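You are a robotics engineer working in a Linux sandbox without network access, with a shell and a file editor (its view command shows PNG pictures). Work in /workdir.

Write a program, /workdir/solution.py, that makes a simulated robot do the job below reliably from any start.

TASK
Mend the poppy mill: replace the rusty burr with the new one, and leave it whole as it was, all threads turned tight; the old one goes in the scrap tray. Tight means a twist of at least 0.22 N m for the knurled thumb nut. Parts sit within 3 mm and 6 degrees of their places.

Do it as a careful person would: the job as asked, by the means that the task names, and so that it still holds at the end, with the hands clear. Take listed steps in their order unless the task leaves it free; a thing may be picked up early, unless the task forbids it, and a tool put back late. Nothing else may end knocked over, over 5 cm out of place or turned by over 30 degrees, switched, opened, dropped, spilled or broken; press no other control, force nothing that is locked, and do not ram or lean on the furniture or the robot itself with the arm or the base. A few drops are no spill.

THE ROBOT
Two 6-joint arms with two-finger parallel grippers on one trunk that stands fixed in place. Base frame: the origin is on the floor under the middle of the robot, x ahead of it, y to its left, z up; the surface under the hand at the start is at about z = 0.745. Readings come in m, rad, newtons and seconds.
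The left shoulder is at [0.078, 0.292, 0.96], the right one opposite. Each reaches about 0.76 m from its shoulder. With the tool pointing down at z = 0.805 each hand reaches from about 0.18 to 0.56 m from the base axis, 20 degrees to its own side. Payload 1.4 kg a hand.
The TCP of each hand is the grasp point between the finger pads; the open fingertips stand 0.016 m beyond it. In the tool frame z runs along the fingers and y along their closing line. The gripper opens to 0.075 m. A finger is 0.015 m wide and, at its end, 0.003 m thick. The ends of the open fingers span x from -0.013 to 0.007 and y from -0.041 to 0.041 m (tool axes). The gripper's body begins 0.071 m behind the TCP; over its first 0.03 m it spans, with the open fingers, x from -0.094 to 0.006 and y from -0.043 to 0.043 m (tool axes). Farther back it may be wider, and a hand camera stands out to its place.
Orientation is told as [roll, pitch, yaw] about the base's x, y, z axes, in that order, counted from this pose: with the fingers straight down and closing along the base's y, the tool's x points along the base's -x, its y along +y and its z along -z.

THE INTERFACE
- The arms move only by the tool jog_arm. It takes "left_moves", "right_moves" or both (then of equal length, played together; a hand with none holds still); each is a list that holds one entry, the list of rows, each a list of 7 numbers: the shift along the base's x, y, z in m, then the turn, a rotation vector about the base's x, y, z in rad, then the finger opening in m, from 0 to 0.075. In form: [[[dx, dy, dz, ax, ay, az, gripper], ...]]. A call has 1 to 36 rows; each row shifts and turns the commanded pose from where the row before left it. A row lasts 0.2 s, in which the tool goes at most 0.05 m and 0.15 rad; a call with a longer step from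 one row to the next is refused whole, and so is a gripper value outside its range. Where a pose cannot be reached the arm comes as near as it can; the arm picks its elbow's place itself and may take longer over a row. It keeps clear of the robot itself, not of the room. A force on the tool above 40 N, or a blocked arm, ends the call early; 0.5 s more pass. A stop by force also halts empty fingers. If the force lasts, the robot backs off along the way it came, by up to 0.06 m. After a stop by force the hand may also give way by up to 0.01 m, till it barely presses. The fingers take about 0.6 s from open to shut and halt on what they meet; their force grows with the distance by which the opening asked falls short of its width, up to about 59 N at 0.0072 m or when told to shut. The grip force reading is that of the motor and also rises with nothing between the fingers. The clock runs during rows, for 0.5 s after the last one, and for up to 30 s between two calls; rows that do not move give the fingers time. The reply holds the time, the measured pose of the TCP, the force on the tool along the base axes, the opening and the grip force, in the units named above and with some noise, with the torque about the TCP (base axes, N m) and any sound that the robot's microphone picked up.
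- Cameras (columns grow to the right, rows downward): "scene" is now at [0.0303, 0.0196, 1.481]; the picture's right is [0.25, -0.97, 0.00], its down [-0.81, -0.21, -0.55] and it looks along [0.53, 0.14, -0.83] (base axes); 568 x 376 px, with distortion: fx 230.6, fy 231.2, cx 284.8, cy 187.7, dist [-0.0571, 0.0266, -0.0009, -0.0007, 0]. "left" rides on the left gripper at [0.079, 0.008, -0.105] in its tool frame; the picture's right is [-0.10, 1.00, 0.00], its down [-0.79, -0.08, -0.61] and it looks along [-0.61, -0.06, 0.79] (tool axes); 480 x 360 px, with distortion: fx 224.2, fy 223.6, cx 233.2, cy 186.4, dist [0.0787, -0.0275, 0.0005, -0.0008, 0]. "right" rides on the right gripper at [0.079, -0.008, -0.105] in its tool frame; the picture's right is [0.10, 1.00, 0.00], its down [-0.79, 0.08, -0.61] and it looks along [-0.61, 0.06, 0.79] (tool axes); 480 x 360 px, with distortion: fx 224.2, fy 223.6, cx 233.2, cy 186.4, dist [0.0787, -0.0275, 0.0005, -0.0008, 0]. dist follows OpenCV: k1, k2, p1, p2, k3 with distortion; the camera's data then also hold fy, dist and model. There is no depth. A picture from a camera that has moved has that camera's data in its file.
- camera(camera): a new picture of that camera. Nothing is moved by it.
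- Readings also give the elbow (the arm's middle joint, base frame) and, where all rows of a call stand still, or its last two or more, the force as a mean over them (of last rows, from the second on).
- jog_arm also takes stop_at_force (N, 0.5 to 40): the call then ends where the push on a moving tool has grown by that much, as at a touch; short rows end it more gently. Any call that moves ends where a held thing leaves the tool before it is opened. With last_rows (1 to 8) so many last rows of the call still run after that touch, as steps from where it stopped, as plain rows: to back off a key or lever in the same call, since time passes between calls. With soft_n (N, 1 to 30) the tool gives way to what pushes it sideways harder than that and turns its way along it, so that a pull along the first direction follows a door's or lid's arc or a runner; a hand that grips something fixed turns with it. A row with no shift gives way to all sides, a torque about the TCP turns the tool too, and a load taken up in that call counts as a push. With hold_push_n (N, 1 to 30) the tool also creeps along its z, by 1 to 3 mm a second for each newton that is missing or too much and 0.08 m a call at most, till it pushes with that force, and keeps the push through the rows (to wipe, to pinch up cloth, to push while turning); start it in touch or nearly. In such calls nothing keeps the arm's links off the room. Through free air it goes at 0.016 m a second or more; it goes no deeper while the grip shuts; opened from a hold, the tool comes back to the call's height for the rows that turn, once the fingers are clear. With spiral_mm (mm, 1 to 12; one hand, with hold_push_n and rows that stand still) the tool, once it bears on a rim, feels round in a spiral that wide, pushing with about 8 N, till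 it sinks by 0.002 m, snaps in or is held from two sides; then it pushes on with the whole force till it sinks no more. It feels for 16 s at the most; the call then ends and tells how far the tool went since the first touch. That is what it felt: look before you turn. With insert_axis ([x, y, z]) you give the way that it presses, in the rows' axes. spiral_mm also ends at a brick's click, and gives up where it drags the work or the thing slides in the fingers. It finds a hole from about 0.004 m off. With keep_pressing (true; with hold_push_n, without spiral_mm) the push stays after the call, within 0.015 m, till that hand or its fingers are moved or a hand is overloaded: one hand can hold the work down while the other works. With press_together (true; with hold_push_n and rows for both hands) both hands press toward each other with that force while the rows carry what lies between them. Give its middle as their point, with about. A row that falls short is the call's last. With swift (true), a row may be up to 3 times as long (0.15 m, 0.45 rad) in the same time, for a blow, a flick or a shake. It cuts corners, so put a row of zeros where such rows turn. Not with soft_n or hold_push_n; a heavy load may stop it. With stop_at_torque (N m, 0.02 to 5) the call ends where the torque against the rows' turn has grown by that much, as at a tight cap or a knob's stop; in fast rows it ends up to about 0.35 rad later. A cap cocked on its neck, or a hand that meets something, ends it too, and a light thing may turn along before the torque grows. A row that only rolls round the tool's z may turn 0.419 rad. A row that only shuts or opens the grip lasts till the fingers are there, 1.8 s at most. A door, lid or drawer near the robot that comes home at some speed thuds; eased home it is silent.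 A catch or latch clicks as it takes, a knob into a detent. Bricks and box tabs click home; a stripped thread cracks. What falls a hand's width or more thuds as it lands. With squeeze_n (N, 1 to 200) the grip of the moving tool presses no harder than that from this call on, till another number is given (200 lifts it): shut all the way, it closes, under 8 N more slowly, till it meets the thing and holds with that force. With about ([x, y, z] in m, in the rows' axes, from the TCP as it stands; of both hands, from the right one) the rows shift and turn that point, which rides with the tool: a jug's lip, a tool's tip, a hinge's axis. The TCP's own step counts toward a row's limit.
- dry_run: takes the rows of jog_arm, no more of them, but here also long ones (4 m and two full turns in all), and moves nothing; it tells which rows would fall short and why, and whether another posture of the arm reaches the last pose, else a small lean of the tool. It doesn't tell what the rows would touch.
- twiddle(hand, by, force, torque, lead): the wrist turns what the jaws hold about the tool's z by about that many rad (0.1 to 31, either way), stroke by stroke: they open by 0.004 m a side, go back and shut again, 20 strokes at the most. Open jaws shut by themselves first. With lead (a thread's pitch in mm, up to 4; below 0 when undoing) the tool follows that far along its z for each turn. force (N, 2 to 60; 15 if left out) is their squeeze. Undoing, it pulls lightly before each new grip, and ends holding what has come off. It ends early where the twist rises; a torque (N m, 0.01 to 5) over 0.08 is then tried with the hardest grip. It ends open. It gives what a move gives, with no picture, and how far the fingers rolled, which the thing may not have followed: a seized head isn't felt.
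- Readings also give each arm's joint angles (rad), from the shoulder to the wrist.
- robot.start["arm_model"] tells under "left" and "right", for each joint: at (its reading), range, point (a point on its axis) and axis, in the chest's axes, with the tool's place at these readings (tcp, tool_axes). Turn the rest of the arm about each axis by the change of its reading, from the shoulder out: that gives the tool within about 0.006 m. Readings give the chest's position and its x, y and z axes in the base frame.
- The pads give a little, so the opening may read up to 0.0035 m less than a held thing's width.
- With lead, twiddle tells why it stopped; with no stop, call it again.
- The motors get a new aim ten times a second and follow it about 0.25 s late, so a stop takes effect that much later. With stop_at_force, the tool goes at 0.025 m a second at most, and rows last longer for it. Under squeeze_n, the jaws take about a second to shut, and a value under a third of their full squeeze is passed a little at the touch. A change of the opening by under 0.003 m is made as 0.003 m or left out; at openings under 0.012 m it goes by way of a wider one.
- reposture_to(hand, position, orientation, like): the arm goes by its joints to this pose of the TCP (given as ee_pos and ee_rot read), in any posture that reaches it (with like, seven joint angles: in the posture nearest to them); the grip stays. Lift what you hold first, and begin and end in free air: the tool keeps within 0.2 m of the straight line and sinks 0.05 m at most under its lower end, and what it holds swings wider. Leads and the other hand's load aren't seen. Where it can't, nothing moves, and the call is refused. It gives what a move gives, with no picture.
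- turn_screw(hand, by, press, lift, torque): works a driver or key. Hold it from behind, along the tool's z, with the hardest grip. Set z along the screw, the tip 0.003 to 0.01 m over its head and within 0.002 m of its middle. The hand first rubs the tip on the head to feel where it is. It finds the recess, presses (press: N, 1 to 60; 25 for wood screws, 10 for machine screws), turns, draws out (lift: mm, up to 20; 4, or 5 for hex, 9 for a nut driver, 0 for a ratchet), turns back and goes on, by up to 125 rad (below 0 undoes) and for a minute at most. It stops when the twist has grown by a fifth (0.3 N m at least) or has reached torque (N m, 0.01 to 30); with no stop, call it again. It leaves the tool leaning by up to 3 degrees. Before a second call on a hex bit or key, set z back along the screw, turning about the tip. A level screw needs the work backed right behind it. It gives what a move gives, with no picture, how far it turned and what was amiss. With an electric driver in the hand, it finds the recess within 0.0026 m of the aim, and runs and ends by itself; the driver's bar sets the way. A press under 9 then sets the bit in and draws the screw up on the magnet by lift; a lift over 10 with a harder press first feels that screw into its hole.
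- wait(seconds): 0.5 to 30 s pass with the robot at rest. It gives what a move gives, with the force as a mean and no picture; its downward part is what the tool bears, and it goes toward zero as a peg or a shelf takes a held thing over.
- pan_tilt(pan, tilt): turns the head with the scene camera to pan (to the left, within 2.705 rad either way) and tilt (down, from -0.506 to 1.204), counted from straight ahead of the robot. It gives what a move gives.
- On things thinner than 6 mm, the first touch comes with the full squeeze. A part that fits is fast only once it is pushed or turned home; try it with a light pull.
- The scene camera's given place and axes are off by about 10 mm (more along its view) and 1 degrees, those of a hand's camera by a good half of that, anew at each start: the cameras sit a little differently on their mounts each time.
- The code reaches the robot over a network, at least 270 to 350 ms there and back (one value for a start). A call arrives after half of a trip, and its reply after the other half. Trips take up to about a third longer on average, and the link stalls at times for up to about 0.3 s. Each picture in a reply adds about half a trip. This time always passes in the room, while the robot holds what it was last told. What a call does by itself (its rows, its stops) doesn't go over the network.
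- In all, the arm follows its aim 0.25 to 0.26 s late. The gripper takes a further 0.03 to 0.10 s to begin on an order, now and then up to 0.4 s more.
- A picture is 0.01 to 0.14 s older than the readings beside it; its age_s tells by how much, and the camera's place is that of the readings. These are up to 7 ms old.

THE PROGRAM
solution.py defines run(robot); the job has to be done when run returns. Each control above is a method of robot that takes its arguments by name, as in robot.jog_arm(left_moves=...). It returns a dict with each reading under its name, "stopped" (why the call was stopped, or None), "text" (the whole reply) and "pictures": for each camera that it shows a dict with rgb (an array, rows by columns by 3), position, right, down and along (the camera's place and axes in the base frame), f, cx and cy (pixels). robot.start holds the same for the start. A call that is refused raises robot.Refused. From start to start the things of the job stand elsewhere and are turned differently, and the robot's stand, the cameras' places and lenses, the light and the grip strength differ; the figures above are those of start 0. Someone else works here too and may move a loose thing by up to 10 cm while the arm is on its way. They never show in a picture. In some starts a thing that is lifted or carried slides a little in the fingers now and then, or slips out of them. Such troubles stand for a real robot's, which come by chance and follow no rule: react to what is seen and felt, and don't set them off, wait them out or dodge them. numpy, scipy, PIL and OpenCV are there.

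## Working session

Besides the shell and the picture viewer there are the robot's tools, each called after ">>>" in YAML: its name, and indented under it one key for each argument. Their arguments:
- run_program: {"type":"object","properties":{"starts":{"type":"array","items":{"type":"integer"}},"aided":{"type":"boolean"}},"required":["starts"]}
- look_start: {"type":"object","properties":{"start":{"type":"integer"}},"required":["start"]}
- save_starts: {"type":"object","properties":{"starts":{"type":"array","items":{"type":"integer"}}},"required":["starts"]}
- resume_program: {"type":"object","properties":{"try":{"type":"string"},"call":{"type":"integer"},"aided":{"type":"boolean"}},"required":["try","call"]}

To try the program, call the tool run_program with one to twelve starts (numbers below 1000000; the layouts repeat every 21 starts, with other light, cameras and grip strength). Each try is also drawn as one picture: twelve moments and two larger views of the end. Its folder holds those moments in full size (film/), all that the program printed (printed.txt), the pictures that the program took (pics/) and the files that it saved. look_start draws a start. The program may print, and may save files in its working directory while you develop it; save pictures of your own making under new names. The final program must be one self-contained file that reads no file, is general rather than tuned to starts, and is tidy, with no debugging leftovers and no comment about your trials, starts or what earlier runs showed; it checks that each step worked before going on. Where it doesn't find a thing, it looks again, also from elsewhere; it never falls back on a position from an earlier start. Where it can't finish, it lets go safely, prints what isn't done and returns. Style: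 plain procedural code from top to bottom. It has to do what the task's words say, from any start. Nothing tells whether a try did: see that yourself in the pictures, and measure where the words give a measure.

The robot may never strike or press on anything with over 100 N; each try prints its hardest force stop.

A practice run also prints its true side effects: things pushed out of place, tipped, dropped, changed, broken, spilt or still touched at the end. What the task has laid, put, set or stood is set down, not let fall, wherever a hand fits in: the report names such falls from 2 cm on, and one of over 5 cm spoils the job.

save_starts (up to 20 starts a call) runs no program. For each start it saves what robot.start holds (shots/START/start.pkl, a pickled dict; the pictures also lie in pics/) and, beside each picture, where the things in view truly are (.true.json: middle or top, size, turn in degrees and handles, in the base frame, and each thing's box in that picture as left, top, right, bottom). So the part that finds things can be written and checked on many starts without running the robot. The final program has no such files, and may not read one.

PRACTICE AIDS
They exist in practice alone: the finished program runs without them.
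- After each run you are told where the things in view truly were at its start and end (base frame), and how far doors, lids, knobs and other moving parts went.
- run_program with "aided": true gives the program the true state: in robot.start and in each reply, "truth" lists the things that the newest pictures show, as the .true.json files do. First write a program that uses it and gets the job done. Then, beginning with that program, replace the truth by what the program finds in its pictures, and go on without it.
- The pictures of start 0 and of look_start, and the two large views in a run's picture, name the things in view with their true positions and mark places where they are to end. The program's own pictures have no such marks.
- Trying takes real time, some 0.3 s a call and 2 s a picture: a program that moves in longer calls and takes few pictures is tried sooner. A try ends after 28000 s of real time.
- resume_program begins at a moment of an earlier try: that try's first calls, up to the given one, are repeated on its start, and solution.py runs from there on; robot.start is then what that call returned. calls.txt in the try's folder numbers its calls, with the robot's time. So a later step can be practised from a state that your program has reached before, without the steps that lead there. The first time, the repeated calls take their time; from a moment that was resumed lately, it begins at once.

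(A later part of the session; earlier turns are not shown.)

View /tmp/pics.png

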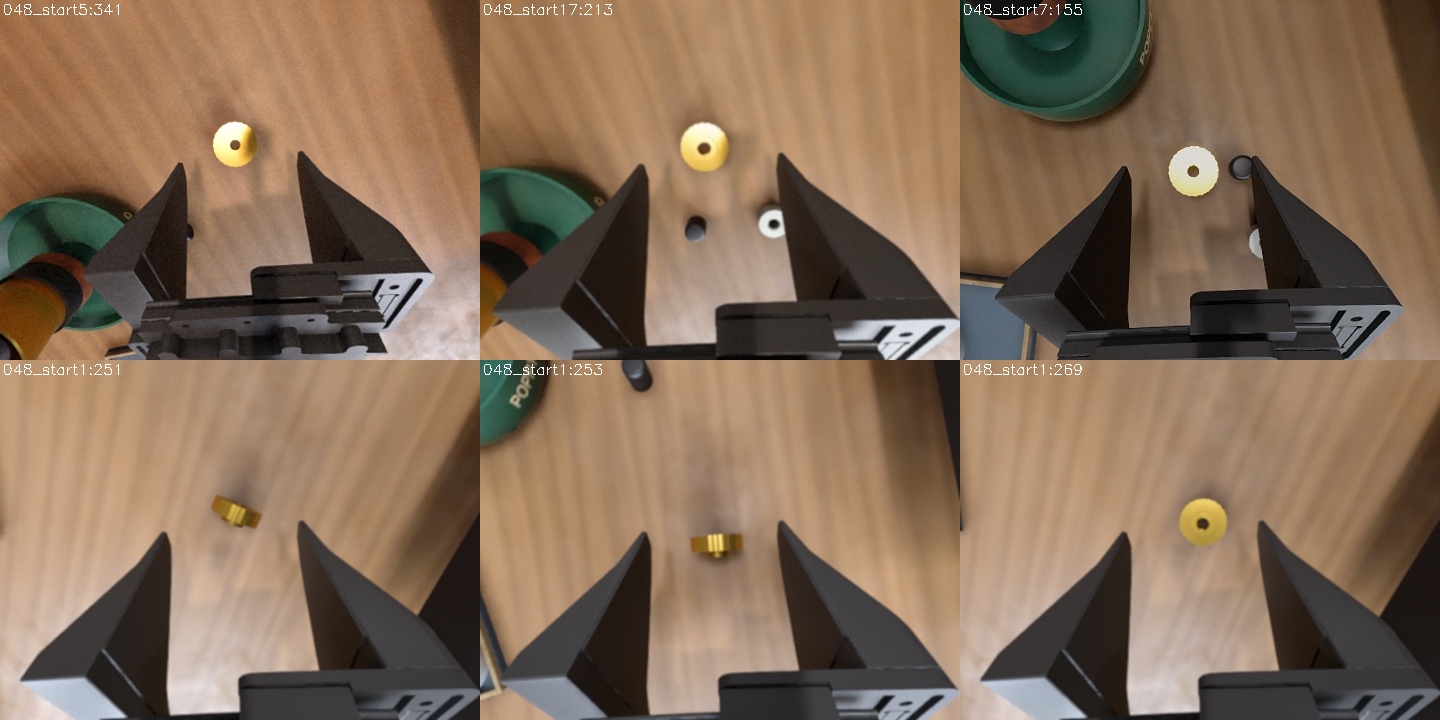

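```bash
cd /workdir; grep -E "\| cap" runs/048_start7/log.txt | cut -c1-170 | head -8; python - <<'E'
import dev,numpy as np
old=dev.records(dev.folder('048_start7')); last=None
for n,(k,kw,r) in enumerate(old[:200]):
    for t in r.get('truth',[]):
        if t['name']=='axle cap' and r.get('pictures') and t['centre']!=last: print(n,t['centre']); last=t['centre']
E
cat > t_way.py <<'E'
import dev,exp_col,numpy as np,sys
for run in ('048_start1','048_start12','048_start17'):
    f=dev.folder(run); sol=dev.load(open(f+'/sol.py').read()); r=dev.Robot(None,dev.records(f),0)
    def main(sol,r):
        fn=sol.tumble
        def g(part):
            arm=sol.world.left
            if not sol.is_upright(part):
                s=[]
                for side,lean in [(0, sol.LEAN_BACK), (np.pi, sol.LEAN_FORTH), (np.pi, sol.LEAN_BACK), (0, sol.LEAN_FORTH)]:
                    yaw=sol.yaw_of(part.R)+side; R=sol.attitude(yaw,lean); p=sol.grip_of(part); hand=sol.hand_points(sol.opening_for(part))
                    rel=sol.wrap(yaw-sol.bearing(arm,p))/sol.DEG
                    if abs(rel)>135: continue
                    q,ra=sol.joints_for(arm,np.r_[p[:2],.09+part.grip],R); q,ro=sol.joints_for(arm,p,R,q)
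                    s.append('side %d lean %d rel %.0f clear %.0f room %.2f %.2f body %.0f'%(side,lean/sol.DEG,rel,1000*sol.clearance(p+hand@R.T,sol.obstacles([part])),ra,ro,1000*sol.room_to_body(arm,q,hand)))
                print(run,r.n,part.name,part.p*1000,*s,sep='\n   ')
            return fn(part)
        sol.tumble=g; exp_col.main(sol,r)
    dev.play(sol,r,open('/tmp/replay.txt','w'),None,main,keep=False,stop=('screw_down',))
E
OMP_NUM_THREADS=1 timeout 550 python t_way.py 2>&1 | cut -c1-150
```

```text
22 40 mill True share=0.92 n=132 d=[-2.6 0.2 -1.1][0.2 0.2 -0.2] sweep=0.91 | cap [3.1 -0.8 171.6] yaw=0.1 tilt=[-0.5 0.2] ERR=[0.1 0.2 0.6] true -102,1
29 50 table True share=1.00 n=46 d=[-4.1 -1.6 2.8][-0.1 -0.2 0.6] sweep=0.86 | cap [-100.5 70.7 8.] yaw=1.0 ERR=[2.5 -3.3 -0.] true -102,0
313 618 table False sweep=0.10 | cap [-100.5 70.7 8.] yaw=1.0 ERR=[3.5 -56.3 -0.] true -123,0
315 623 table True share=1.00 n=46 d=[-3.4 55.5 -0.2][0. -0. -0.] sweep=0.90 | cap [-104. 126.1 8.] yaw=1.0 ERR=[-0. -0.9 -0.] true -123,0
317 628 table True share=1.00 n=46 d=[1.7 0. 1.1][-0.1 -0.1 0.] sweep=0.85 | cap [-102.6 126.2 8.] yaw=1.0 ERR=[1.4 -0.8 -0.] true -123,0
324 639 mill True share=0.87 n=180 d=[-1.6 -0.3 -0.7][-0. 0.1 -0.] sweep=0.89 | cap [11.2 15. 169.6] yaw=-11.5 tilt=[-0.5 0.3] ERR=[-0.8 -0. 2.6] true -135,1
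326 641 mill True share=0.95 n=128 d=[0.6 -0. 0.6][0.1 -0.2 -0.] sweep=0.91 | cap [-0.1 -0.1 165.5] yaw=-11.0 tilt=[0.3 0.] ERR=[-0.1 -0.1 2.5] true -135,1
0 [0.38, 0.061, 0.896]
22 [0.383, 0.06, 0.916]
29 [0.277, 0.135, 0.753]
91 [0.282, 0.2, 0.753]
93 [0.282, 0.201, 0.753]
183 [0.275, 0.19, 0.753]
048_start1
   132
   collar
   [276.2 162.5  12. ]
   side 0 lean -37 rel -68 clear 67 room 0.29 0.55 body 6
   side 3 lean 44 rel 112 clear 68 room -0.37 -0.37 body 22
   side 3 lean -37 rel 112 clear 11 room 0.18 0.12 body 36
   side 0 lean 44 rel -68 clear 24 room 0.20 0.06 body 23
048_start1
   163
   nut
   [301.7 369.2  17.8]
   side 0 lean -37 rel -109 clear 7 room 0.20 0.15 body 42
   side 3 lean 44 rel 71 clear 14 room 0.21 0.08 body 49
   side 3 lean -37 rel 71 clear 21 room 0.38 0.59 body 65
   side 0 lean 44 rel -109 clear 43 room -0.26 -0.26 body 58
[('collar', 90, 18), ('nut', 180, 17)]
048_start1
   251
   nut
   [300.7 363.7  17.8]
   side 0 lean -37 rel -107 clear 2 room 0.22 0.17 body 42
   side 3 lean 44 rel 73 clear 15 room 0.21 0.09 body 49
   side 3 lean -37 rel 73 clear 20 room 0.40 0.58 body 64
   side 0 lean 44 rel -107 clear 44 room -0.25 -0.25 body 58
269 Trouble: the nut was upside down.
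290 Trouble: the nut slipped out of the fingers.
End stop at ('screw_down',)
048_start12
   174
   collar
   [299.7 183.1  12. ]
   side 0 lean -37 rel -91 clear 2 room 0.50 0.56 body 21
   side 3 lean 44 rel 89 clear 18 room 0.06 0.06 body 38
   side 3 lean -37 rel 89 clear 22 room 0.50 0.57 body 94
   side 0 lean 44 rel -91 clear 39 room 0.11 0.11 body 72
048_start12
   204
   nut
   [323.7 224.4  17.8]
   side 0 lean -37 rel -95 clear 6 room 0.53 0.55 body 52
   side 3 lean 44 rel 85 clear 30 room 0.11 0.11 body 76
   side 3 lean -37 rel 85 clear 32 room 0.46 0.62 body 112
   side 0 lean 44 rel -95 clear 45 room 0.06 0.06 body 94
[('collar', 0, 17), ('nut', 180, 17)]
048_start12
   307
   nut
   [284.2  93.9  17.8]
   side 0 lean -37 rel 106 clear 19 room 0.50 0.46 body 85
   side 3 lean 44 rel -74 clear 29 room 0.50 0.40 body 68
   side 3 lean -37 rel -74 clear 26 room 0.23 0.45 body 28
   side 0 lean 44 rel 106 clear 19 room -0.22 -0.22 body 53
323 Trouble: the nut was upside down.
End stop at ('screw_down',)
048_start17
   161
   collar
   [336.4 226.2  12. ]
   side 0 lean -37 rel 65 clear 6 room 0.15 0.39 body 152
   side 3 lean 44 rel -115 clear 5 room -0.32 -0.32 body 125
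   side 3 lean -37 rel -115 clear 13 room 0.32 0.28 body 61
   side 0 lean 44 rel 65 clear 26 room 0.35 0.23 body 66
048_start17
   197
   nut
   [364.2 145.4  17.8]
   side 0 lean -37 rel -93 clear 50 room 0.44 0.68 body 89
   side 3 lean 44 rel 87 clear 51 room 0.22 0.22 body 101
   side 3 lean -37 rel 87 clear -17 room 0.35 0.58 body 161
   side 0 lean 44 rel -93 clear 28 room 0.11 0.11 body 139
EXC Trouble('the nut cannot be stood up')
```

```bash
cd /workdir; cat > t_stats.py <<'E'
import re,glob,numpy as np
rd=[];sd=[]
for f in sorted(glob.glob('runs/04[0-8]_*/log.txt')+glob.glob('runs/03[5-9]_*/log.txt')):
    L=open(f).read().split('\n')
    for i,l in enumerate(L):
        m=re.search(r'> reach_down (\w+) \[(.*?)\]',l)
        if m:
            z=float(m[2].split()[2]); zs=[]
            for k in L[i+1:i+30]:
                if 'fingers' in k or 'EXC' in k: break
                c=re.search(r'creep \[-?0\. (-?\d+)\. -?0\. -?0\. -?0\. -?0\.\] p=\[(.*?)\]',k)
                if c: zs.append(float(c[2].split()[2])-z)
            if len(zs)>=2: rd.append((round(zs[1],1),f[5:-8],l.split()[0],np.round(zs,1).tolist()))
        m=re.search(r'> set_down (\w+) \[(.*?)\]',l)
        if m:
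            z=float(m[2].split()[2]); last=None
            for k in L[i+1:i+30]:
                if 'fingers' in k or 'EXC' in k: break
                c=re.search(r'drive push 7 .* z=(\S+)',k)
                if c: last=float(c[1])-z
            if last is not None: sd.append((round(last,1),f[5:-8],l.split()[0]))
print(len(rd)); [print(x) for x in sorted(rd)[-8:]]
print(len(sd),np.percentile([s[0] for s in sd],[0,1,10,50,90,99,100])); [print(x) for x in sorted(sd)[-8:]]
E
python t_stats.py; f(){ echo "== $1"; awk -v A=$2 -v B=$3 '$1>=A && $1<=B' runs/048_start$1/log.txt | grep -vE "creep|nudge" | cut -c1-190; }; f 12 469 518 | grep -E "mill|push|>" | head -50
```

```text
254
(6.1, '048_start7', '189', [6.5, 6.1, 2.5, 0.0])
(6.3, '037_start12', '293', [6.7, 6.3, 3.9, -1.6])
(6.5, '041_start35', '356', [6.4, 6.5, 0.1])
(6.6, '041_start31', '209', [7.2, 6.6, 3.1, 2.7, 2.5, -2.2, -0.9])
(6.7, '037_start2', '209', [6.9, 6.7, 1.0, 0.9, 0.8, 0.6, 0.5])
(6.8, '048_start12', '471', [6.9, 6.8, 6.6, 4.6, 0.1])
(7.5, '037_start12', '630', [7.4, 7.5, 5.1, 3.0, 1.4])
(10.4, '048_start7', '158', [10.7, 10.4, 13.3, 18.8, 26.4])
250 [-5.7   -4.851 -2.8    0.4    3.4    6.502  8.6  ]
(5.2, '041_start34', '161')
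(5.7, '041_start33', '201')
(5.7, '041_start38', '190')
(6.2, '037_start19', '158')
(6.4, '037_start12', '163')
(6.6, '037_start12', '237')
(7.0, '041_start40', '149')
(8.6, '041_start40', '167')
469 865 > put_on cap
469 865 > fetch cap 1.247 -0.349
469 865 > pick_up left cap 
470 871 > find_on_table left cap
471 871 > reach_down left [339. 62. 12.] 0.005
482 884 > thread_on cap 1.247
484 888 mill True share=0.89 n=188 d=[-1.1 -0.8 -0.][0.1 -0.2 -0.1] sweep=0.89 | cap [7.1 24.3 183.2] yaw=-2.1 tilt=[-1. 0.7] ERR=[0.1 -0.7 1.2] true -54,1
486 890 mill True share=0.93 n=129 d=[0.6 -0.5 -0.8][0. 0.1 -0.1] sweep=0.90 | cap [-2.5 2.4 171.2] yaw=-1.9 tilt=[2. 5.6] ERR=[0.5 1.4 4.2] true -54,1
494 900 drive push 2.5 p=[-1.9 -1.3 164.9] yaw=72 w=16.4 miss [0.5 -0.9 10.9] z=155.9 F=5.9
495 902 drive push 2.5 p=[-2. -1.8 164.8] yaw=72 w=16.4 miss [0.9 -1.1 10.8] z=155.7 F=6.4
496 904 drive push -1 p=[-2.6 -3.1 166.2] yaw=72 w=16.4 miss [-0.8 -1.2 -0.9] z=157.1 F=1.0
497 904 mill True share=0.94 n=125 d=[0.2 0.6 0.3][-0.1 -0. 0.] sweep=0.91 | cap [-1.6 -2.7 164.5] yaw=-1.8 tilt=[0.7 1.5] ERR=[0.4 1.3 4.5] true -54,4
504 912 drive push 2.5 p=[-1.9 -2.6 164.2] yaw=72 w=16.4 miss [0.2 -1.7 10.2] z=155.1 F=5.9
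505 914 drive push -1 p=[-2.7 -4.8 166.1] yaw=72 w=16.4 miss [-1. -2.1 -1.] z=157.1 F=-0.7
506 914 mill True share=0.95 n=130 d=[-0.4 -0.6 0.5][-0.1 0. 0.] sweep=0.86 | cap [-2.2 -5. 161.8] yaw=-1.9 tilt=[-1.8 -4.7] ERR=[-0.2 -1. 1.8] true -54,5
514 922 mill True share=0.91 n=138 d=[0.2 0.9 -0.3][0.2 -0.1 -0.] sweep=0.90 | cap [2. -0.4 164.9] yaw=-2.4 tilt=[-0.1 -0.1] ERR=[-0. -0.4 1.9] true -54,0
515 925 drive push 2.5 p=[0.2 1. 157.] yaw=71 w=16.4 miss [-1. -0. 0.4] z=145.4 F=5.0
515 925 > slide_home cap 0.143
516 926 drive push 3 p=[-0.2 0.7 157.2] yaw=71 w=16.4 miss [-0.5 -0.1 2.5] z=145.5 F=5.7
517 928 drive push 8 p=[0.5 2.3 154.8] yaw=71 w=16.4 miss [0.7 1.6 -2.4] z=143.1 F=9.6
518 929 drive push 8 p=[-0.3 1.4 154.9] yaw=71 w=16.4 miss [-0.8 -0.8 0.1] z=143.2 F=11.7
```

```bash
cd /workdir; python - <<'E'
import dev,numpy as np
for run,a,b in (('048_start12',470,480),('037_start12',629,640),('041_start31',208,220),('048_start7',188,198)):
    old=dev.records(dev.folder(run)); n0=old[0][1].get('n0',0); print(run)
    L=[l for l in open(dev.folder(run)+'/log.txt') if l[0].isdigit() and a<=int(l.split()[0])<=b]
    for l in L:
        n=int(l.split()[0]); r=old[n-n0][2]
        print('  ',l.strip()[:130],'F',r.get('left_wrist_force'),r.get('right_wrist_force') if run=='041_start31' else '')
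E
```

```text
048_start12
   470 871 drive p=[-100.2 82.2 46.1] yaw=54 w=74.6 miss [-2.5 0.7 0.6] F [0.3, -0.5, 1.3] 
   470 871 > find_on_table left cap F [0.3, -0.5, 1.3] 
   471 871 table True share=1.00 n=46 d=[-0.2 3. 0.8][-0. -0. -0.] sweep=0.80 | cap [-97.8 84.3 8.] yaw=-19.6 ERR=[2.2 1.3 -0.] true  F None 
   471 871 > reach_down left [339. 62. 12.] 0.005 F None 
   472 873 drive p=[-92.1 81.3 19.5] yaw=54 w=39.6 miss [3.2 -1.8 2.] F [1.2, -1.3, 1.9] 
   473 874 creep [0. 4. 0. 11. 5. 6.] p=[-93.1 82.2 18.8] yaw=54 w=39.6 F [-0.9, -0.2, 1.9] 
   474 875 creep [0. 4. 0. 7. -0. 0.] p=[-93.3 82.1 18.7] yaw=54 w=39.6 F [0.2, -0.4, 0.3] 
   475 876 creep [0. 0. 0. 10. -0. 0.] p=[-95.2 83.1 19.] yaw=54 w=39.6 F [0.5, 0.2, 0.6] 
   476 878 creep [0. 4. 0. -0. -0. 0.] p=[-95.7 82.9 18.9] yaw=54 w=39.6 F [0.9, 0.3, 1.7] 
   477 879 creep [0. 3. 0. -0. 0. 0.] p=[-95.7 82.9 18.8] yaw=54 w=39.6 F [1.2, -0.5, 1.1] 
   478 880 creep [0. 3. 0. -0. 0. 0.] p=[-96. 82.9 18.6] yaw=54 w=39.6 F [0.5, -1.1, 1.4] 
   478 880 nudge miss [-0.8 -0.2 1.1] F [0.5, -1.1, 1.4] 
   479 881 creep [0. 17. 0. 0. 0. 0.] p=[-96.9 84.1 16.6] yaw=54 w=39.6 F [-0.1, 0.6, 2.4] 
   480 882 creep [0. 12. 0. 0. 0. 0.] p=[-99.5 85.1 12.1] yaw=54 w=39.6 F [-1.3, 1.4, 2.1] 
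037_start12
   629 1057 drive p=[-96.8 80.7 47.1] yaw=54 w=74.5 miss [1.7 0.2 1.6] F [-1.5, -0.7, 2.9] 
   629 1057 > find_on_table left cap F [-1.5, -0.7, 2.9] 
   630 1057 table True share=1.00 n=46 d=[0.3 4.1 0.2][0. 0. -0.] sweep=0.82 | cap [-98.2 84.3 8.] yaw=-19.6 ERR=[2.8 1.3 -0.] true - F None 
   630 1057 > reach_down left [339. 62. 12.] F None 
   631 1059 drive p=[-95. 82.3 19.5] yaw=54 w=39.5 miss [0.7 -0.8 2.] F [-0.3, -1.1, 1.9] 
   632 1060 creep [0. 5. 0. -0. 0. 0.] p=[-95.2 82.3 19.4] yaw=54 w=39.5 F [-4.8, 1.1, 0.9] 
   633 1061 creep [0. 4. 0. -0. 0. 0.] p=[-95.1 82.2 19.5] yaw=54 w=39.5 F [-3.9, 0.8, 1.8] 
   634 1062 creep [0. 4. 0. -0. 0. 0.] p=[-96.5 83. 17.1] yaw=54 w=39.5 F [-3.3, 1.5, 2.3] 
   634 1062 nudge miss [-0.8 -0.1 -0.4] F [-3.3, 1.5, 2.3] 
   635 1063 creep [0. 13. 0. 0. 0. 0.] p=[-97.5 83.2 15.] yaw=54 w=39.5 F [-4.1, 0.7, 1.6] 
   636 1064 creep [0. 7. 0. 0. 0. 0.] p=[-98. 83.9 13.4] yaw=54 w=39.5 F [-3.6, 0.4, 2.5] 
   637 1066 fingers 0.0 p=[-98.3 83.8 13.4] yaw=54 w=16.4 F [-3.8, 0.8, 1.5] 
   637 1066 grasp True w=16.4 F [-3.8, 0.8, 1.5] 
   638 1067 drive p=[-97.5 83.7 25.2] yaw=54 w=16.4 miss [0.8 -0.2 -3.2] z=11.8 F [-0.6, -0.2, -3.4] 
   638 1067 > thread_on cap 1.282 F [-0.6, -0.2, -3.4] 
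   639 1071 drive p=[6.9 24.1 186.8] yaw=74 w=16.4 miss [0.7 3. 12.4] z=173.4 F [-1.2, 1.3, 1.1] 
   640 1071 held True share=1.00 n=19 d=[-0.1 -0.8 0.1][-0. -0. -0.] hold [-4.3 -0.1 12.6] lean -20.4 F None 
   640 1071 mill True share=0.85 n=192 d=[-1.3 -0.5 0.4][0.2 -0.2 -0.1] sweep=0.89 | cap [9.3 24.7 181.2] yaw=0.3 tilt=[-1.2 0.9] ERR F None 
041_start31
   208 380 drive p=[115.2 197. 45.8] yaw=3 w=74.8 miss [-3.1 -0.4 -2.1] F [-1.5, 0.9, 2.3] [3.1, -1.1, 2.1]
   208 380 > find_on_table left new burr F [-1.5, 0.9, 2.3] [3.1, -1.1, 2.1]
   209 380 table True share=0.87 n=90 d=[-0.3 -0.9 1.3][0. -0.1 0.] sweep=0.72 | new burr [117.8 196.4 12.] yaw=84.4 ERR=[3.8 -0.6 -0 F None None
   209 380 yaw 0.7509590263168018 new burr [117.8 196.4 12.] yaw=85.1 ERR=[3.8 -0.6 -0.] true -95,0 F None None
   209 380 > reach_down left [601. 325. 19.] 0.002 F None None
   210 382 drive p=[120.8 198.7 26.4] yaw=3 w=74.8 miss [1.1 2.3 2.4] F [-0.3, 0.6, 2.3] [3.3, -1.9, 2.1]
   211 383 creep [0. 5. 0. 0. -13. 0.] p=[121.2 198.3 26.7] yaw=3 w=74.8 F [-2.6, -0.6, 2.2] [2.7, -1.8, 1.9]
   212 384 creep [0. 5. 0. 0. -10. 0.] p=[121.2 196.9 26.5] yaw=3 w=74.8 F [-0.6, 0.6, 1.7] [2.7, -2.1, 1.6]
   213 385 creep [0. 5. 0. 0. -0. 0.] p=[121.2 197.3 26.2] yaw=3 w=74.8 F [-0.3, -0.3, 1.5] [4.3, -1.7, 1.9]
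   214 386 creep [0. 4. 0. 0. -0. 0.] p=[121.1 197.7 25.6] yaw=3 w=74.8 F [-1.7, -0.3, 1.9] [2.9, -1.8, 1.6]
   215 386 creep [0. 3. 0. 4. -7. 0.] p=[119.8 197.4 22.4] yaw=3 w=74.8 F [-3.8, -1.3, 1.9] [3.4, -1.3, 1.5]
   216 388 creep [0. -4. 0. 0. -5. 0.] p=[120.3 196.2 23.4] yaw=3 w=74.8 F [2.7, -0.4, -1.4] [3.2, -2.1, 2.4]
   216 388 nudge miss [0.6 -0.2 -0.6] F [2.7, -0.4, -1.4] [3.2, -2.1, 2.4]
   217 388 creep [0. 9. 0. 0. 0. 0.] p=[120. 196. 22.1] yaw=3 w=74.8 F [-3.2, 0.4, 1.0] [3.5, -1.1, 2.1]
   218 390 creep [0. 6. 0. 0. 0. 0.] p=[119.9 196.5 21.7] yaw=3 w=74.8 F [-1.0, 0.2, 2.3] [2.1, -1.5, 1.5]
   219 390 creep [0. 5. 0. 0. 0. 0.] p=[120.6 196.3 21.5] yaw=3 w=74.8 F [0.9, -0.4, 2.6] [2.8, -1.5, 1.9]
   220 392 creep [0. 5. 0. 0. 0. 0.] p=[118.8 196.5 16.8] yaw=3 w=74.8 F [-2.9, -0.3, 1.4] [2.7, -1.5, 1.8]
048_start7
   188 384 drive p=[-96.9 196.5 41.2] yaw=92 w=75.0 miss [0.1 0. -0.8] F [0.7, -0.5, 2.4] 
   188 384 > find_on_table left collar F [0.7, -0.5, 2.4] 
   189 384 table True share=0.84 n=70 d=[-0.8 0.1 -1.2][0. 0. 0.] sweep=0.99 | collar [-97.7 196.5 6.] yaw=64.9 ERR=[0.3 2.5 -0.] tru F None 
   189 384 > reach_down left [280. 286. 12.] 0.005 F None 
   190 386 drive p=[-90.5 198.2 19.1] yaw=91 w=45.9 miss [2.1 0.3 2.1] F [-0.4, -1.0, 2.8] 
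   191 387 creep [0. 10. 0. 0. 0. 0.] p=[-91.3 197.6 18.5] yaw=91 w=45.9 F [-2.3, -1.0, 1.1] 
   192 388 creep [0. 5. 0. 0. 0. 0.] p=[-91.8 197.2 18.1] yaw=91 w=45.9 F [-1.6, 0.4, 3.2] 
   192 388 nudge miss [0.8 -0.8 1.1] F [-1.6, 0.4, 3.2] 
   193 390 creep [0. 32. 0. 0. 0. 0.] p=[-95.4 195.8 14.5] yaw=91 w=45.9 F [-1.0, 1.7, 3.7] 
   194 391 creep [0. 13. 0. 0. 0. 0.] p=[-97.7 195. 12.] yaw=91 w=45.9 F [-0.7, 0.5, 1.8] 
   195 392 fingers 0.0 p=[-98.2 195.1 11.8] yaw=91 w=22.6 F [-0.9, -0.2, -0.3] 
   195 392 grasp True w=22.6 F [-0.9, -0.2, -0.3] 
   196 394 drive p=[-97.7 195.3 26.2] yaw=91 w=22.6 miss [0.6 0.2 -0.6] z=14.4 F [-0.5, 0.2, -3.8] 
   196 394 > thread_on collar 1.073 F [-0.5, 0.2, -3.8] 
   197 397 drive p=[12.9 18.2 174.5] yaw=61 w=22.6 miss [1.2 -3.4 1.8] z=162.8 F [1.5, -0.6, 3.1] 
   198 397 held True share=0.78 n=45 d=[-0.5 -1.2 -1.1][0. -0. 0.] hold [-4.6 -0.1 12.] lean -20.3 F None 
   198 397 mill True share=0.91 n=184 d=[-1.6 0.5 -0.9][0.1 0.1 -0.1] sweep=0.89 | collar [15.1 18.1 168.] yaw=34.9 tilt=[-0.5 0.1] E F None 
```

```bash
cd /workdir; python - <<'E'
import dev,cv2,mont,numpy as np,re
ims=[]
for run in ('048_start5','048_start2','048_start7'):
    f=dev.folder(run); old=dev.records(f); sol=dev.load(open(f+'/sol.py').read())
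    ns=[int(l.split()[0]) for l in open(f+'/log.txt') if re.search(r'(tipped .* collar|table True .* collar)',l)]
    ns=sorted(set(ns))[:7]
    for n in ns:
        r=dev.unpack(old[n][2]); t=[t for t in r.get('truth',[]) if t['name']=='thrust collar']
        if not t: continue
        v=sol.make_view(r['pictures']['left']); u,w=sol.pixels(v,np.array(t[0]['centre'])-[0,0,.745]).round().astype(int)
        im=cv2.copyMakeBorder(r['pictures']['left']['rgb'][:,:,::-1].copy(),50,50,50,50,0)[w:w+100,u:u+100]
        if im.shape[:2]!=(100,100): continue
        im=cv2.resize(im,None,fx=2.6,fy=2.6,interpolation=cv2.INTER_CUBIC); cv2.putText(im,f"{run[4:]} n{n} tilt {t[0]['tilt']}",(2,14),0,.45,(255,255,255),1); ims.append(im)
mont.mont(ims,'/tmp/pics.png',6)
E
```

```text
(no output)
```

View /tmp/pics.png

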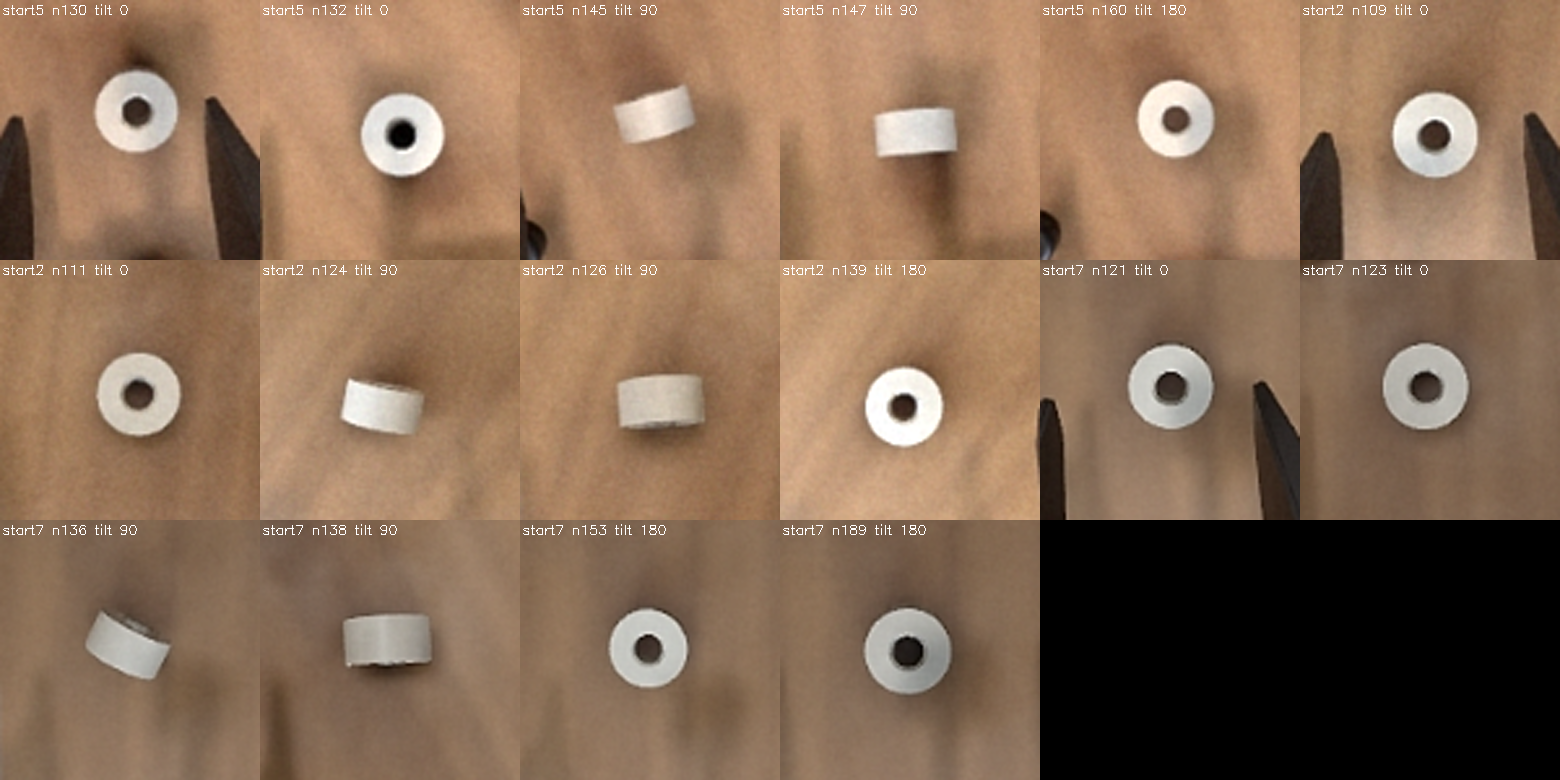

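```bash
cd /workdir; cp -r src /tmp/src_v2a; python - <<'E'
from ed import *
rep('RUST_ON_RED = np.float32([3, -2, 0])\n','RUST_ON_RED = np.float32([3, -2, 0])\nGLARE = np.float32([0, -3, 0])\n')
rep('''    score, p, R = sweep(clear, altered(thing, hue=RUST_ON_RED) if in_tray(thing) else thing, span)
''','''    hues = [RUST_ON_RED] if in_tray(thing) else [thing.hue] + [GLARE] * (thing is world.nut)
    score, p, R = best_of(sweep(clear, altered(thing, hue=hue), span) for hue in hues)
''')
rep('''def masked(view, things):''','''def best_of(results):
    return max(results, key=lambda result: result[0])


def masked(view, things):''')
rep('share, p, R = max(fits, key=lambda result: result[0])','share, p, R = best_of(fits)')
rep('share, p, R = max([(share, p, R)] + [other for other in others if other[0] > share + 0.15], key=lambda result: result[0])',
    'share, p, R = best_of([(share, p, R)] + [other for other in others if other[0] > share + 0.15])')
func('reach_down','''
def reach_down(arm, p, R, overshoot):
    """Line the hand up a little above a point, with the finger tips clear of the table, and sink to it.
    A hand that sinks past it by more than the overshoot is raised again. Tells whether the way was free."""
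    arc = true_pose(arm, joints_for(arm, p, R, arm.q)[0])[2][:3, 1]
    go_exactly(arm, p + 0.005 * arc / arc[2], R, 1.5 * MM, step=0.02)
    way = np.zeros(6)
    for number in range(6):
        if number > 1 and arm.p[2] > p[2] + 0.006:
            return False
        if not -overshoot < arm.p[2] - p[2] < MM:
            way = creep(arm, (p[2] - arm.p[2]) / arc[2] * SHOULDER, way)
    return True
''')
rep('''        reach_down(arm, grip_of(part) + rise * boarded * UP, R, 2 * MM if boarded or abs(choice[1]) > 35 * DEG else 5 * MM)
        if grasp(arm, part):
''','''        overshoot = 2 * MM if boarded or abs(choice[1]) > 35 * DEG else 5 * MM
        if not reach_down(arm, grip_of(part) + rise * boarded * UP, R, overshoot):
            travel(arm, hover, R)
            find_neighbours(arm, part)
        elif grasp(arm, part):
''')
rep('''# ---------------------------------------------------------------- taking and leaving parts
''','''def find_neighbours(arm, part):
    """Look again for the parts that were left near this one, as they may have been moved."""
    for other in world.things:
        if other.seat and other is not part and other.place == "table" and norm(other.p - part.p) < 0.17:
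            find_on_table(arm, other)


# ---------------------------------------------------------------- taking and leaving parts
''')
rep('''        return attitudes(arm, part, part.p, [(yaw_of(part.R) + side, share * lean) for share in (1, 0.5, 0.1) for side, lean in ways])
''','''        return (choice for share in (1, 0.5, 0.1) for side, lean in ways
                for choice in attitudes(arm, part, part.p, [(yaw_of(part.R) + side, share * lean)]))
''')
E
python - <<'E'
import re,glob,numpy as np
rd=[]
for f in sorted(glob.glob('/workdir/runs/04[0-8]_*/log.txt')+glob.glob('/workdir/runs/03[5-9]_*/log.txt')):
    L=open(f).read().split('\n')
    for i,l in enumerate(L):
        m=re.search(r'> reach_down (\w+) \[(.*?)\]',l)
        if m:
            z=float(m[2].split()[2]); zs=[]
            for k in L[i+1:i+30]:
                if 'fingers' in k or 'EXC' in k: break
                if 'nudge' in k: zs=[]
                c=re.search(r'creep .* p=\[(.*?)\]',k)
                if c: zs.append(float(c[1].split()[2])-z)
            if len(zs)>=2: rd.append((round(max(zs[1:]),1),f[14:-8],l.split()[0],np.round(zs,1).tolist()))
print(len(rd)); [print(x) for x in sorted(rd)[-6:]]
E
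cat > t_glare.py <<'E'
import dev,exp_col,sys
for run,n in (('048_start17',213),('048_start7',155)):
    f=dev.folder(run); sol=dev.load(open(f+'/sol.py').read().replace('''    score, p, R = sweep(clear, altered(thing, hue=RUST_ON_RED) if in_tray(thing) else thing, span)
''','''    hues = [RUST_ON_RED] if in_tray(thing) else [thing.hue] + [np.float32([0,-3,0])] * (thing is world.nut and world.robot.n>=%d)
    score, p, R = max((sweep(clear, altered(thing, hue=hue), span) for hue in hues),key=lambda r:r[0])
'''%n)); r=dev.Robot(None,dev.records(f)[:n+1],0)
    dev.play(sol,r,open('/tmp/replay.txt','w'),None,exp_col.main,keep=False); print([l for l in open('/tmp/replay.txt') if l.startswith('%d '%n)])
E
OMP_NUM_THREADS=1 python t_glare.py
```

```text
250
(3.3, '047_start3', '80', [3.5, 3.3, 3.1, 3.0, 2.9, 3.2])
(3.8, '047_start3', '45', [3.6, 3.2, 3.0, 2.8, 2.7, 3.8])
(4.1, '041_start34', '202', [5.9, 4.1, -2.4, -2.5, -2.0])
(5.3, '047_start0', '50', [3.4, 3.2, 3.0, 2.9, 3.9, 5.3])
(8.1, '048_start5', '280', [3.3, 3.0, 3.4, 4.8, 6.0, 8.1])
(26.4, '048_start7', '158', [10.7, 10.4, 13.3, 18.8, 26.4])
[('collar', 0, 23), ('nut', 90, 18)]
End end of record
['213 424 tipped False tilt 0 nut [-158.6 -22.7 7.] yaw=-123.1\n', '213 424 table True share=0.94 n=62 d=[1. 0.3 -1.4][0. -0. 0.] sweep=0.87 | nut [-157.8 -22.5 7.] yaw=-123.1\n', '213 424 === step 4\n', '213 424 > put_on collar\n', '213 424 > fetch collar 1.577 -0.349\n', '213 424 > pick_up left collar \n']
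97 Trouble: the collar slipped out of the fingers.
End end of record
['155 321 table True share=1.00 n=48 d=[-2.1 -1.2 1.5][-0. -0. -0.] sweep=0.97 | nut [-61.8 130.1 7.] yaw=16.2 ERR=[1.2 0.1 -0.] true 3,0\n', '155 321 > reach_down left [316. 220. 12.] 0.002\n']
```

```bash
cd /workdir; cat mkstate.py; for r in 033_start6 037_start3 040_start3; do echo == $r; grep -E "PRINT|=== step|tipped|stand" runs/$r/log.txt | cut -c1-160 | head -24; ls runs/$r | tr '\n' ' '; done; grep -l "hopper slipped" runs/*/log.txt; head -3 runs/04[2-4]*/log.txt | cut -c1-100
```

```text
"""mkstate.py RUN STATE N INDEX: the state at the recover() that follows call N"""
import sys,dev,replay
run,at,n,index=sys.argv[1],*map(int,sys.argv[2:5])
def patch(sol,r):
    rec=sol.recover
    def g():
        if r.n>=n: dev.save_state(sol,r,index,f'{dev.folder(run)}/state_{r.n}.pkl'); raise dev.End(f'saved {r.n}')
        rec()
    sol.recover=g
replay.replay(run,at,own=True,patch=patch)
== 033_start6
0 0 === step 0
15 27 === step 1
30 48 === step 2
123 254 === step 3
138 275 === step 4
165 PRINT Trouble: the hopper cannot be found.
171 332 === step 5
186 357 === step 6
206 388 === step 7
237 440 === step 8
282 510 === step 9
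306 546 === step 10
314 PRINT Trouble: the hopper cannot be found.
328 PRINT Trouble: the hopper cannot be found.
342 PRINT Trouble: the hopper cannot be found.
356 PRINT Trouble: the hopper cannot be found.
356 PRINT Not done: putting on the hopper, putting on the collar, putting on the nut, turning the nut tight, putting on the cap, checking the mill.
calls.txt film film.png log.txt pics printed.txt rec.pkl sol.py solution.py state_0.pkl state_123.pkl state_138.pkl state_15.pkl state_171.pkl state_186.pkl state_206.pkl state_237.pkl state_282.pkl state_30.pkl state_306.pkl == 037_start3
0 0 === step 0
15 28 === step 1
30 50 === step 2
96 210 === step 3
111 232 === step 4
129 265 === step 5
144 289 === step 6
159 315 === step 7
193 370 === step 8
246 454 === step 9
275 494 === step 10
285 PRINT Trouble: the hopper slipped out of the fingers.
301 PRINT Trouble: the left arm was stopped.
311 PRINT Trouble: the left arm was stopped.
494 831 === step 11
531 881 === step 12
562 920 === step 13
636 1083 === step 14
676 1137 === step 15
679 PRINT The mill is mended and the rusty burr is in the scrap tray.
calls.txt film film.png log.txt pics printed.txt rec.pkl sol.py solution.py state_0.pkl state_111.pkl state_129.pkl state_144.pkl state_15.pkl state_159.pkl state_193.pkl state_246.pkl state_275.pkl state_285.pkl state_30.pkl state_494.pkl state_531.pkl state_562.pkl state_636.pkl state_676.pkl state_96.pkl == 040_start3
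312 560 === step 10
calls.txt film film.png log.txt pics printed.txt rec.pkl sol.py solution.py state_312.pkl state_386.pkl runs/033_start3/log.txt
runs/033_start7/log.txt
runs/034_start2/log.txt
runs/037_start3/log.txt
==> runs/042_start0/log.txt <==

==> runs/042_start1/log.txt <==

==> runs/042_start12/log.txt <==

==> runs/042_start33/log.txt <==

==> runs/043_start38/log.txt <==
409 684 > recover
409 684 > empty_hand left
410 686 fingers 0.062 p=[-128. 0.9 198.2] yaw=81 w=61.6

==> runs/044_start33/log.txt <==
209 383 === step 7
209 383 > scrap_rusty_burr
210 389 drive p=[-179.2 508.8 222.9] yaw=35 w=74.5 miss [4.5 3.4 2.9] 
```

```bash
cd /workdir; awk '$1>=158 && $1<=172' runs/033_start6/log.txt | cut -c1-170 | head -30; echo; awk '$1>=285 && $1<=330' runs/037_start3/log.txt | grep -vE "creep|nudge" | cut -c1-170 | head -40; grep -E "tipped|stand|hopper.*true" runs/04[2-4]*/log.txt runs/038*/log.txt runs/039*/log.txt | grep -vE ",0$" | cut -c1-200 | head -20; cat t_tip.py | head -30
```

```text
158 312 drive p=[-167.5 150.7 84.5] yaw=20 w=75.0 miss [-0.3 -0.9 1.8] 
158 312 > find_on_table left hopper
159 312 table False share=0.33 n=117 d=[-3.2 9.9 -1.9][0.1 0.4 -0.6] sweep=0.78 | hopper [-167.5 151.9 23.5] yaw=29.8 ERR=[9.5 -6.1 -9.5] true 14,34
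160 315 drive p=[-287.9 155.9 210.3] yaw=5 w=75.0 miss [-0.1 -1.3 0.3] 
161 315 table False share=0.44 n=111 d=[-5. 7.1 -1.1][-0. 0.3 -0.2] sweep=0.78 | hopper [-167.5 151.9 23.5] yaw=29.8 ERR=[9.5 -6.1 -9.5] true 14,34
162 318 drive p=[-223. 71.3 206.4] yaw=64 w=75.0 miss [-1.6 -0.5 -3.6] 
163 318 table False share=0.49 n=112 d=[-2.2 9.3 -0.1][0.2 0.1 -0.3] sweep=0.82 | hopper [-167.5 151.9 23.5] yaw=29.8 ERR=[9.5 -6.1 -9.5] true 14,34
164 322 drive p=[-208.3 238.5 209.6] yaw=-56 w=75.0 miss [1.7 -0.2 -0.4] 
165 322 table False share=0.46 n=112 d=[-13.3 13.4 -0.4][0.1 -0. -0.] sweep=0.62 | hopper [-167.5 151.9 23.5] yaw=29.8 ERR=[9.5 -6.1 -9.5] true 14,34
165 322 EXC Trouble('the hopper cannot be found')
165 322 EXC Trouble('the hopper cannot be found')
165 322 EXC Trouble('the hopper cannot be found')
165 322 EXC Trouble('the hopper cannot be found')
165 PRINT Trouble: the hopper cannot be found.
165 322 > recover
166 324 fingers 0.075 p=[-208.2 238.1 209.7] yaw=-56 w=75.0
167 327 drive p=[-229.3 300.5 218.6] yaw=34 w=75.0 miss [0.4 -1.1 -1.4] 
168 328 fingers 0.075 p=[-231.6 -637.6 218.3] yaw=-34 w=75.0
169 330 drive p=[-229.4 -637.3 216.5] yaw=-34 w=75.0 miss [0.2 1. -3.5] 
169 330 > find_mill
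170 332 drive p=[-109.4 47. 218.8] yaw=-18 w=75.0 miss [-4.4 -0.4 -1.2] 
170 332 > find_on_table left mill
171 332 mill True share=0.85 n=215 d=[0.7 0.4 0.][0. -0.1 0.1] sweep=0.93 | 
171 332 > take_off hopper
171 332 === step 5
171 332 > take_off runner
171 332 > pull_off runner
172 337 drive p=[-3.3 0.3 94.1] yaw=77 w=75.0 miss [-3.3 0.2 -2.4] 

285 511 EXC Trouble('the hopper slipped out of the fingers')
285 511 EXC Trouble('the hopper slipped out of the fingers')
285 PRINT Trouble: the hopper slipped out of the fingers.
285 511 > recover
285 511 > empty_hand left
286 513 fingers 0.062 p=[-213.2 94.9 206.8] yaw=37 w=62.3
287 514 drive p=[-264.1 227.2 220.2] yaw=34 w=75.0 miss [-1.6 -2.2 0.2] 
288 520 > empty_hand right
289 521 fingers 0.075 p=[-267.7 -708.2 219.1] yaw=-35 w=75.0
290 522 drive p=[-265.5 -709.6 214.4] yaw=-35 w=75.0 miss [-3. 1.1 -5.6] 
291 528 > find_mill
292 530 drive p=[-111. 36.8 219.5] yaw=-8 w=75.0 miss [-0.3 1.4 -0.5] 
292 530 > find_on_table left mill
293 530 mill True share=0.83 n=210 d=[-0.3 0.3 0.8][-0. 0.2 0.1] sweep=0.93 | 
293 530 > find_fallen hopper
294 533 drive p=[-332.1 101.5 213.4] yaw=9 w=75.0 miss [2.8 0.7 3.4] 
295 533 table False share=0.37 n=110 d=[3. -6.7 0.8][0. 0. 0.] sweep=0.72 | hopper [-213.2 96.1 23.5] yaw=37.1 ERR=[2.8 9.1 -9.5] true 37,34
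296 537 drive p=[-259.9 -16.1 209.1] yaw=79 w=75.0 miss [-0.8 0.5 -0.9] 
297 537 table False share=0.53 n=110 d=[-0.9 -3.1 -4.5][-0.1 0.1 -0.] sweep=0.90 | hopper [-213.2 96.1 23.5] yaw=37.1 ERR=[2.8 9.1 -9.5] true 37,34
298 542 drive p=[-250.2 210.7 208.1] yaw=-61 w=75.0 miss [0.3 -1.3 -1.9] 
299 542 table False share=0.53 n=99 d=[9.5 -3.9 -1.8][0.1 -0.1 0.] sweep=0.64 | hopper [-213.2 96.1 23.5] yaw=37.1 ERR=[2.8 9.1 -9.5] true 37,34
300 544 !! left hand out of reach, approached as far as the arm can: row 6 (row 6: the arm would meet the robot's body; short by 0.005 m and 0.017 rad)
301 546 EXC Trouble('the left arm was stopped')
301 546 EXC Trouble('the left arm was stopped')
301 PRINT Trouble: the left arm was stopped.
301 546 > recover
301 546 > empty_hand left
302 547 fingers 0.075 p=[-334.8 66.8 212.3] yaw=-9 w=75.0
303 549 drive p=[-268.4 228.5 214.3] yaw=35 w=75.0 miss [-5.9 -0.8 -5.7] 
304 555 > empty_hand right
305 556 fingers 0.075 p=[-258.7 -716.2 216.5] yaw=-35 w=75.0
306 557 drive p=[-263.1 -710.4 221.7] yaw=-34 w=75.0 miss [-0.6 0.2 1.7] 
307 562 > find_mill
308 565 drive p=[-112.1 33.6 218.4] yaw=-8 w=75.0 miss [-1.4 -1.7 -1.6] 
308 565 > find_on_table left mill
309 565 mill True share=0.85 n=214 d=[-0.2 0.1 0.6][-0. 0.1 0.] sweep=0.93 | 
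309 565 > find_fallen hopper
310 568 !! left hand out of reach, approached as far as the arm can: row 6 (row 6: the arm would meet the robot's body; short by 0.004 m and 0.0 rad)
311 570 EXC Trouble('the left arm was stopped')
311 570 EXC Trouble('the left arm was stopped')
import numpy as np,time,sys
from snapview import *
sol.make_things(); W=sol.world
sol.only=lambda v,t:v
S=[o for o in load(sys.argv[1]) if o['truth'] and (o['gaze'][1]<0 or len(sys.argv)>2)]
fit0=sol.fit; L=[]
def fit(v,t,d):
    o=fit0(v,t,d); L.append((o[0],round(np.degrees(np.arccos(t.R[2,2]))),round(np.degrees(sol.yaw_of(o[2]))))); return o
sol.fit=fit
for o in S:
    v=o['view']; v=sol.altered(v,rgb=v.rgb.astype(np.float32),logs=np.log(v.rgb.astype(np.float32)+12))
    part=sol.altered(getattr(W,o['part'].name),p=true_p(o)*[1,1,0]+[.006,-.004,0],R=np.eye(3)); L.clear(); t=time.time()
    r=sol.sight_tipped(v,part,0.04)
    best={k:max(x for x in L if x[1]==k) for k in sorted(set(x[1] for x in L))}
    tt=o['truth']['tilt']; ok=r==(20<tt<160)
    if not ok or r or (best and max([0]+[b[0] for k,b in best.items() if k])>best.get(0,[0])[0]-0.1): print('OK ' if ok else 'BAD',o['run'][-3:],part.name,o['gaze'][0],'true',tt,'->',r,' '.join(f'{k}:{b[0]:.2f}@{b[2]}' for k,b in best.items()),((part.p+part.R[:,2]*.008-true_p(o))*1000).round(1) if r else '','%.1fs'%(time.time()-t))
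print(len(S))
for o in S:
    if o['part'].name=='cap' and o['gaze'][1]<0 and o['truth']['tilt'] in (0,180):
        v=o['view']; v=sol.altered(v,rgb=v.rgb.astype(np.float32),logs=np.log(v.rgb.astype(np.float32)+12))
        part=sol.altered(W.cap,p=true_p(o)*[1,1,0],R=np.eye(3)); part.p=sol.sweep(v,part,.02)[1]; part.p=fit0(v,part,np.diag(np.square([.003,.003,.001,.01,.01,.01])))[1]
        m,r=(np.median(sol.sample(v.logs,sol.pixels(v,part.p+sol.circle(12)*rad+.0155*sol.UP))) for rad in(.002,.0063))
        print(o['run'][-3:],o['truth']['tilt'],'%.2f (%.2f)'%(m-r,r),end='; ')grep: runs/038*/log.txt: No such file or directory
grep: runs/039*/log.txt: No such file or directory
```

```bash
cd /workdir; cat > exp_rec.py <<'E'
def main(sol,r):
    sol.recover(sol.plan()[0][1]); sol.run(r)
E
./go.sh "resume=('037_start3',285),spy=True,until=11,main=exp_rec.main" "import exp_rec"; OMP_NUM_THREADS=1 timeout 500 python mock.py 0 1 2>&1 | tail -4
```

```text
      turning the nut tight: not in view mill @ [225.   8.]
16/0 mill [454. 111.] ok t=812 cpu=10 relays=['new', 'hop']
      putting on the hopper: no room for turn 14
20 of 20
```

>>> resume_program:
  try: "037_start3"
  call: 285
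  aided: true

```text
start 3: the program ran to its end; ended at 659 s after 88 calls; force stops 0; side effects: none; picture: runs/049_start3/film.png
truly, at the start (base frame, m): poppy mill foot middle [0.486, 0.23, 0.821], turned -114.0 degrees; new burr middle [0.553, 0.46, 0.757], turned 147.0 degrees; dark runner middle [0.486, 0.23, 0.809], turned -114.0 degrees; brass hopper middle [0.486, 0.23, 0.837], turned -114.0 degrees; mill crank middle [0.473, 0.199, 0.868], turned -114.0 degrees; thrust collar middle [0.486, 0.23, 0.867], turned -114.0 degrees; knurled thumb nut middle [0.486, 0.23, 0.88], turned -114.0 degrees; axle cap middle [0.486, 0.23, 0.896], turned -114.0 degrees; rusty burr middle [0.486, 0.23, 0.793], turned -114.0 degrees; scrap top [0.496, -0.053, 0.749], turned -81.0 degrees; serviette middle [0.544, -0.313, 0.766], its own corners [[0.512, -0.291, 0.746], [0.521, -0.397, 0.746], [0.634, -0.313, 0.757], [0.534, -0.216, 0.746]], 22% lying open; scrap tray middle [0.496, -0.053, 0.756], turned -81.0 degrees; spares board middle [0.528, 0.442, 0.75], turned -105.0 degrees
truly, at the end (base frame, m): poppy mill foot middle [0.486, 0.23, 0.821], turned -114.0 degrees; new burr middle [0.486, 0.23, 0.793], turned 65.0 degrees; dark runner middle [0.486, 0.23, 0.809], turned -115.0 degrees; brass hopper middle [0.486, 0.23, 0.837], turned -117.0 degrees; mill crank middle [0.471, 0.199, 0.868], turned -117.0 degrees; thrust collar middle [0.382, 0.309, 0.751], turned -105.0 degrees; knurled thumb nut middle [0.301, 0.211, 0.752], turned 28.0 degrees; axle cap middle [0.365, 0.251, 0.753], turned -113.0 degrees; rusty burr middle [0.5, -0.055, 0.755], turned 167.0 degrees; scrap top [0.496, -0.053, 0.749], turned -81.0 degrees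; spares board middle [0.528, 0.443, 0.75], turned -105.0 degrees; mill leaflet middle [0.773, 0.172, 0.878], turned -98.0 degrees; scrap tray middle [0.496, -0.053, 0.756], turned -81.0 degrees; serviette middle [0.544, -0.313, 0.766], its own corners [[0.512, -0.291, 0.746], [0.521, -0.397, 0.746], [0.634, -0.313, 0.757], [0.534, -0.216, 0.746]], 22% lying open
End before step 11
calls 373 t 657.9 real 310
```

```bash
cd /workdir; python -c "import dev;open('solution.py','w').write(dev.source())"; cp solution.py versions/v2.py; python -m pyflakes solution.py 2>&1 | head; awk 'length>130' solution.py | wc -l; wc -l solution.py
```

```text
python3.13: No module named pyflakes
2
1878 solution.py
```

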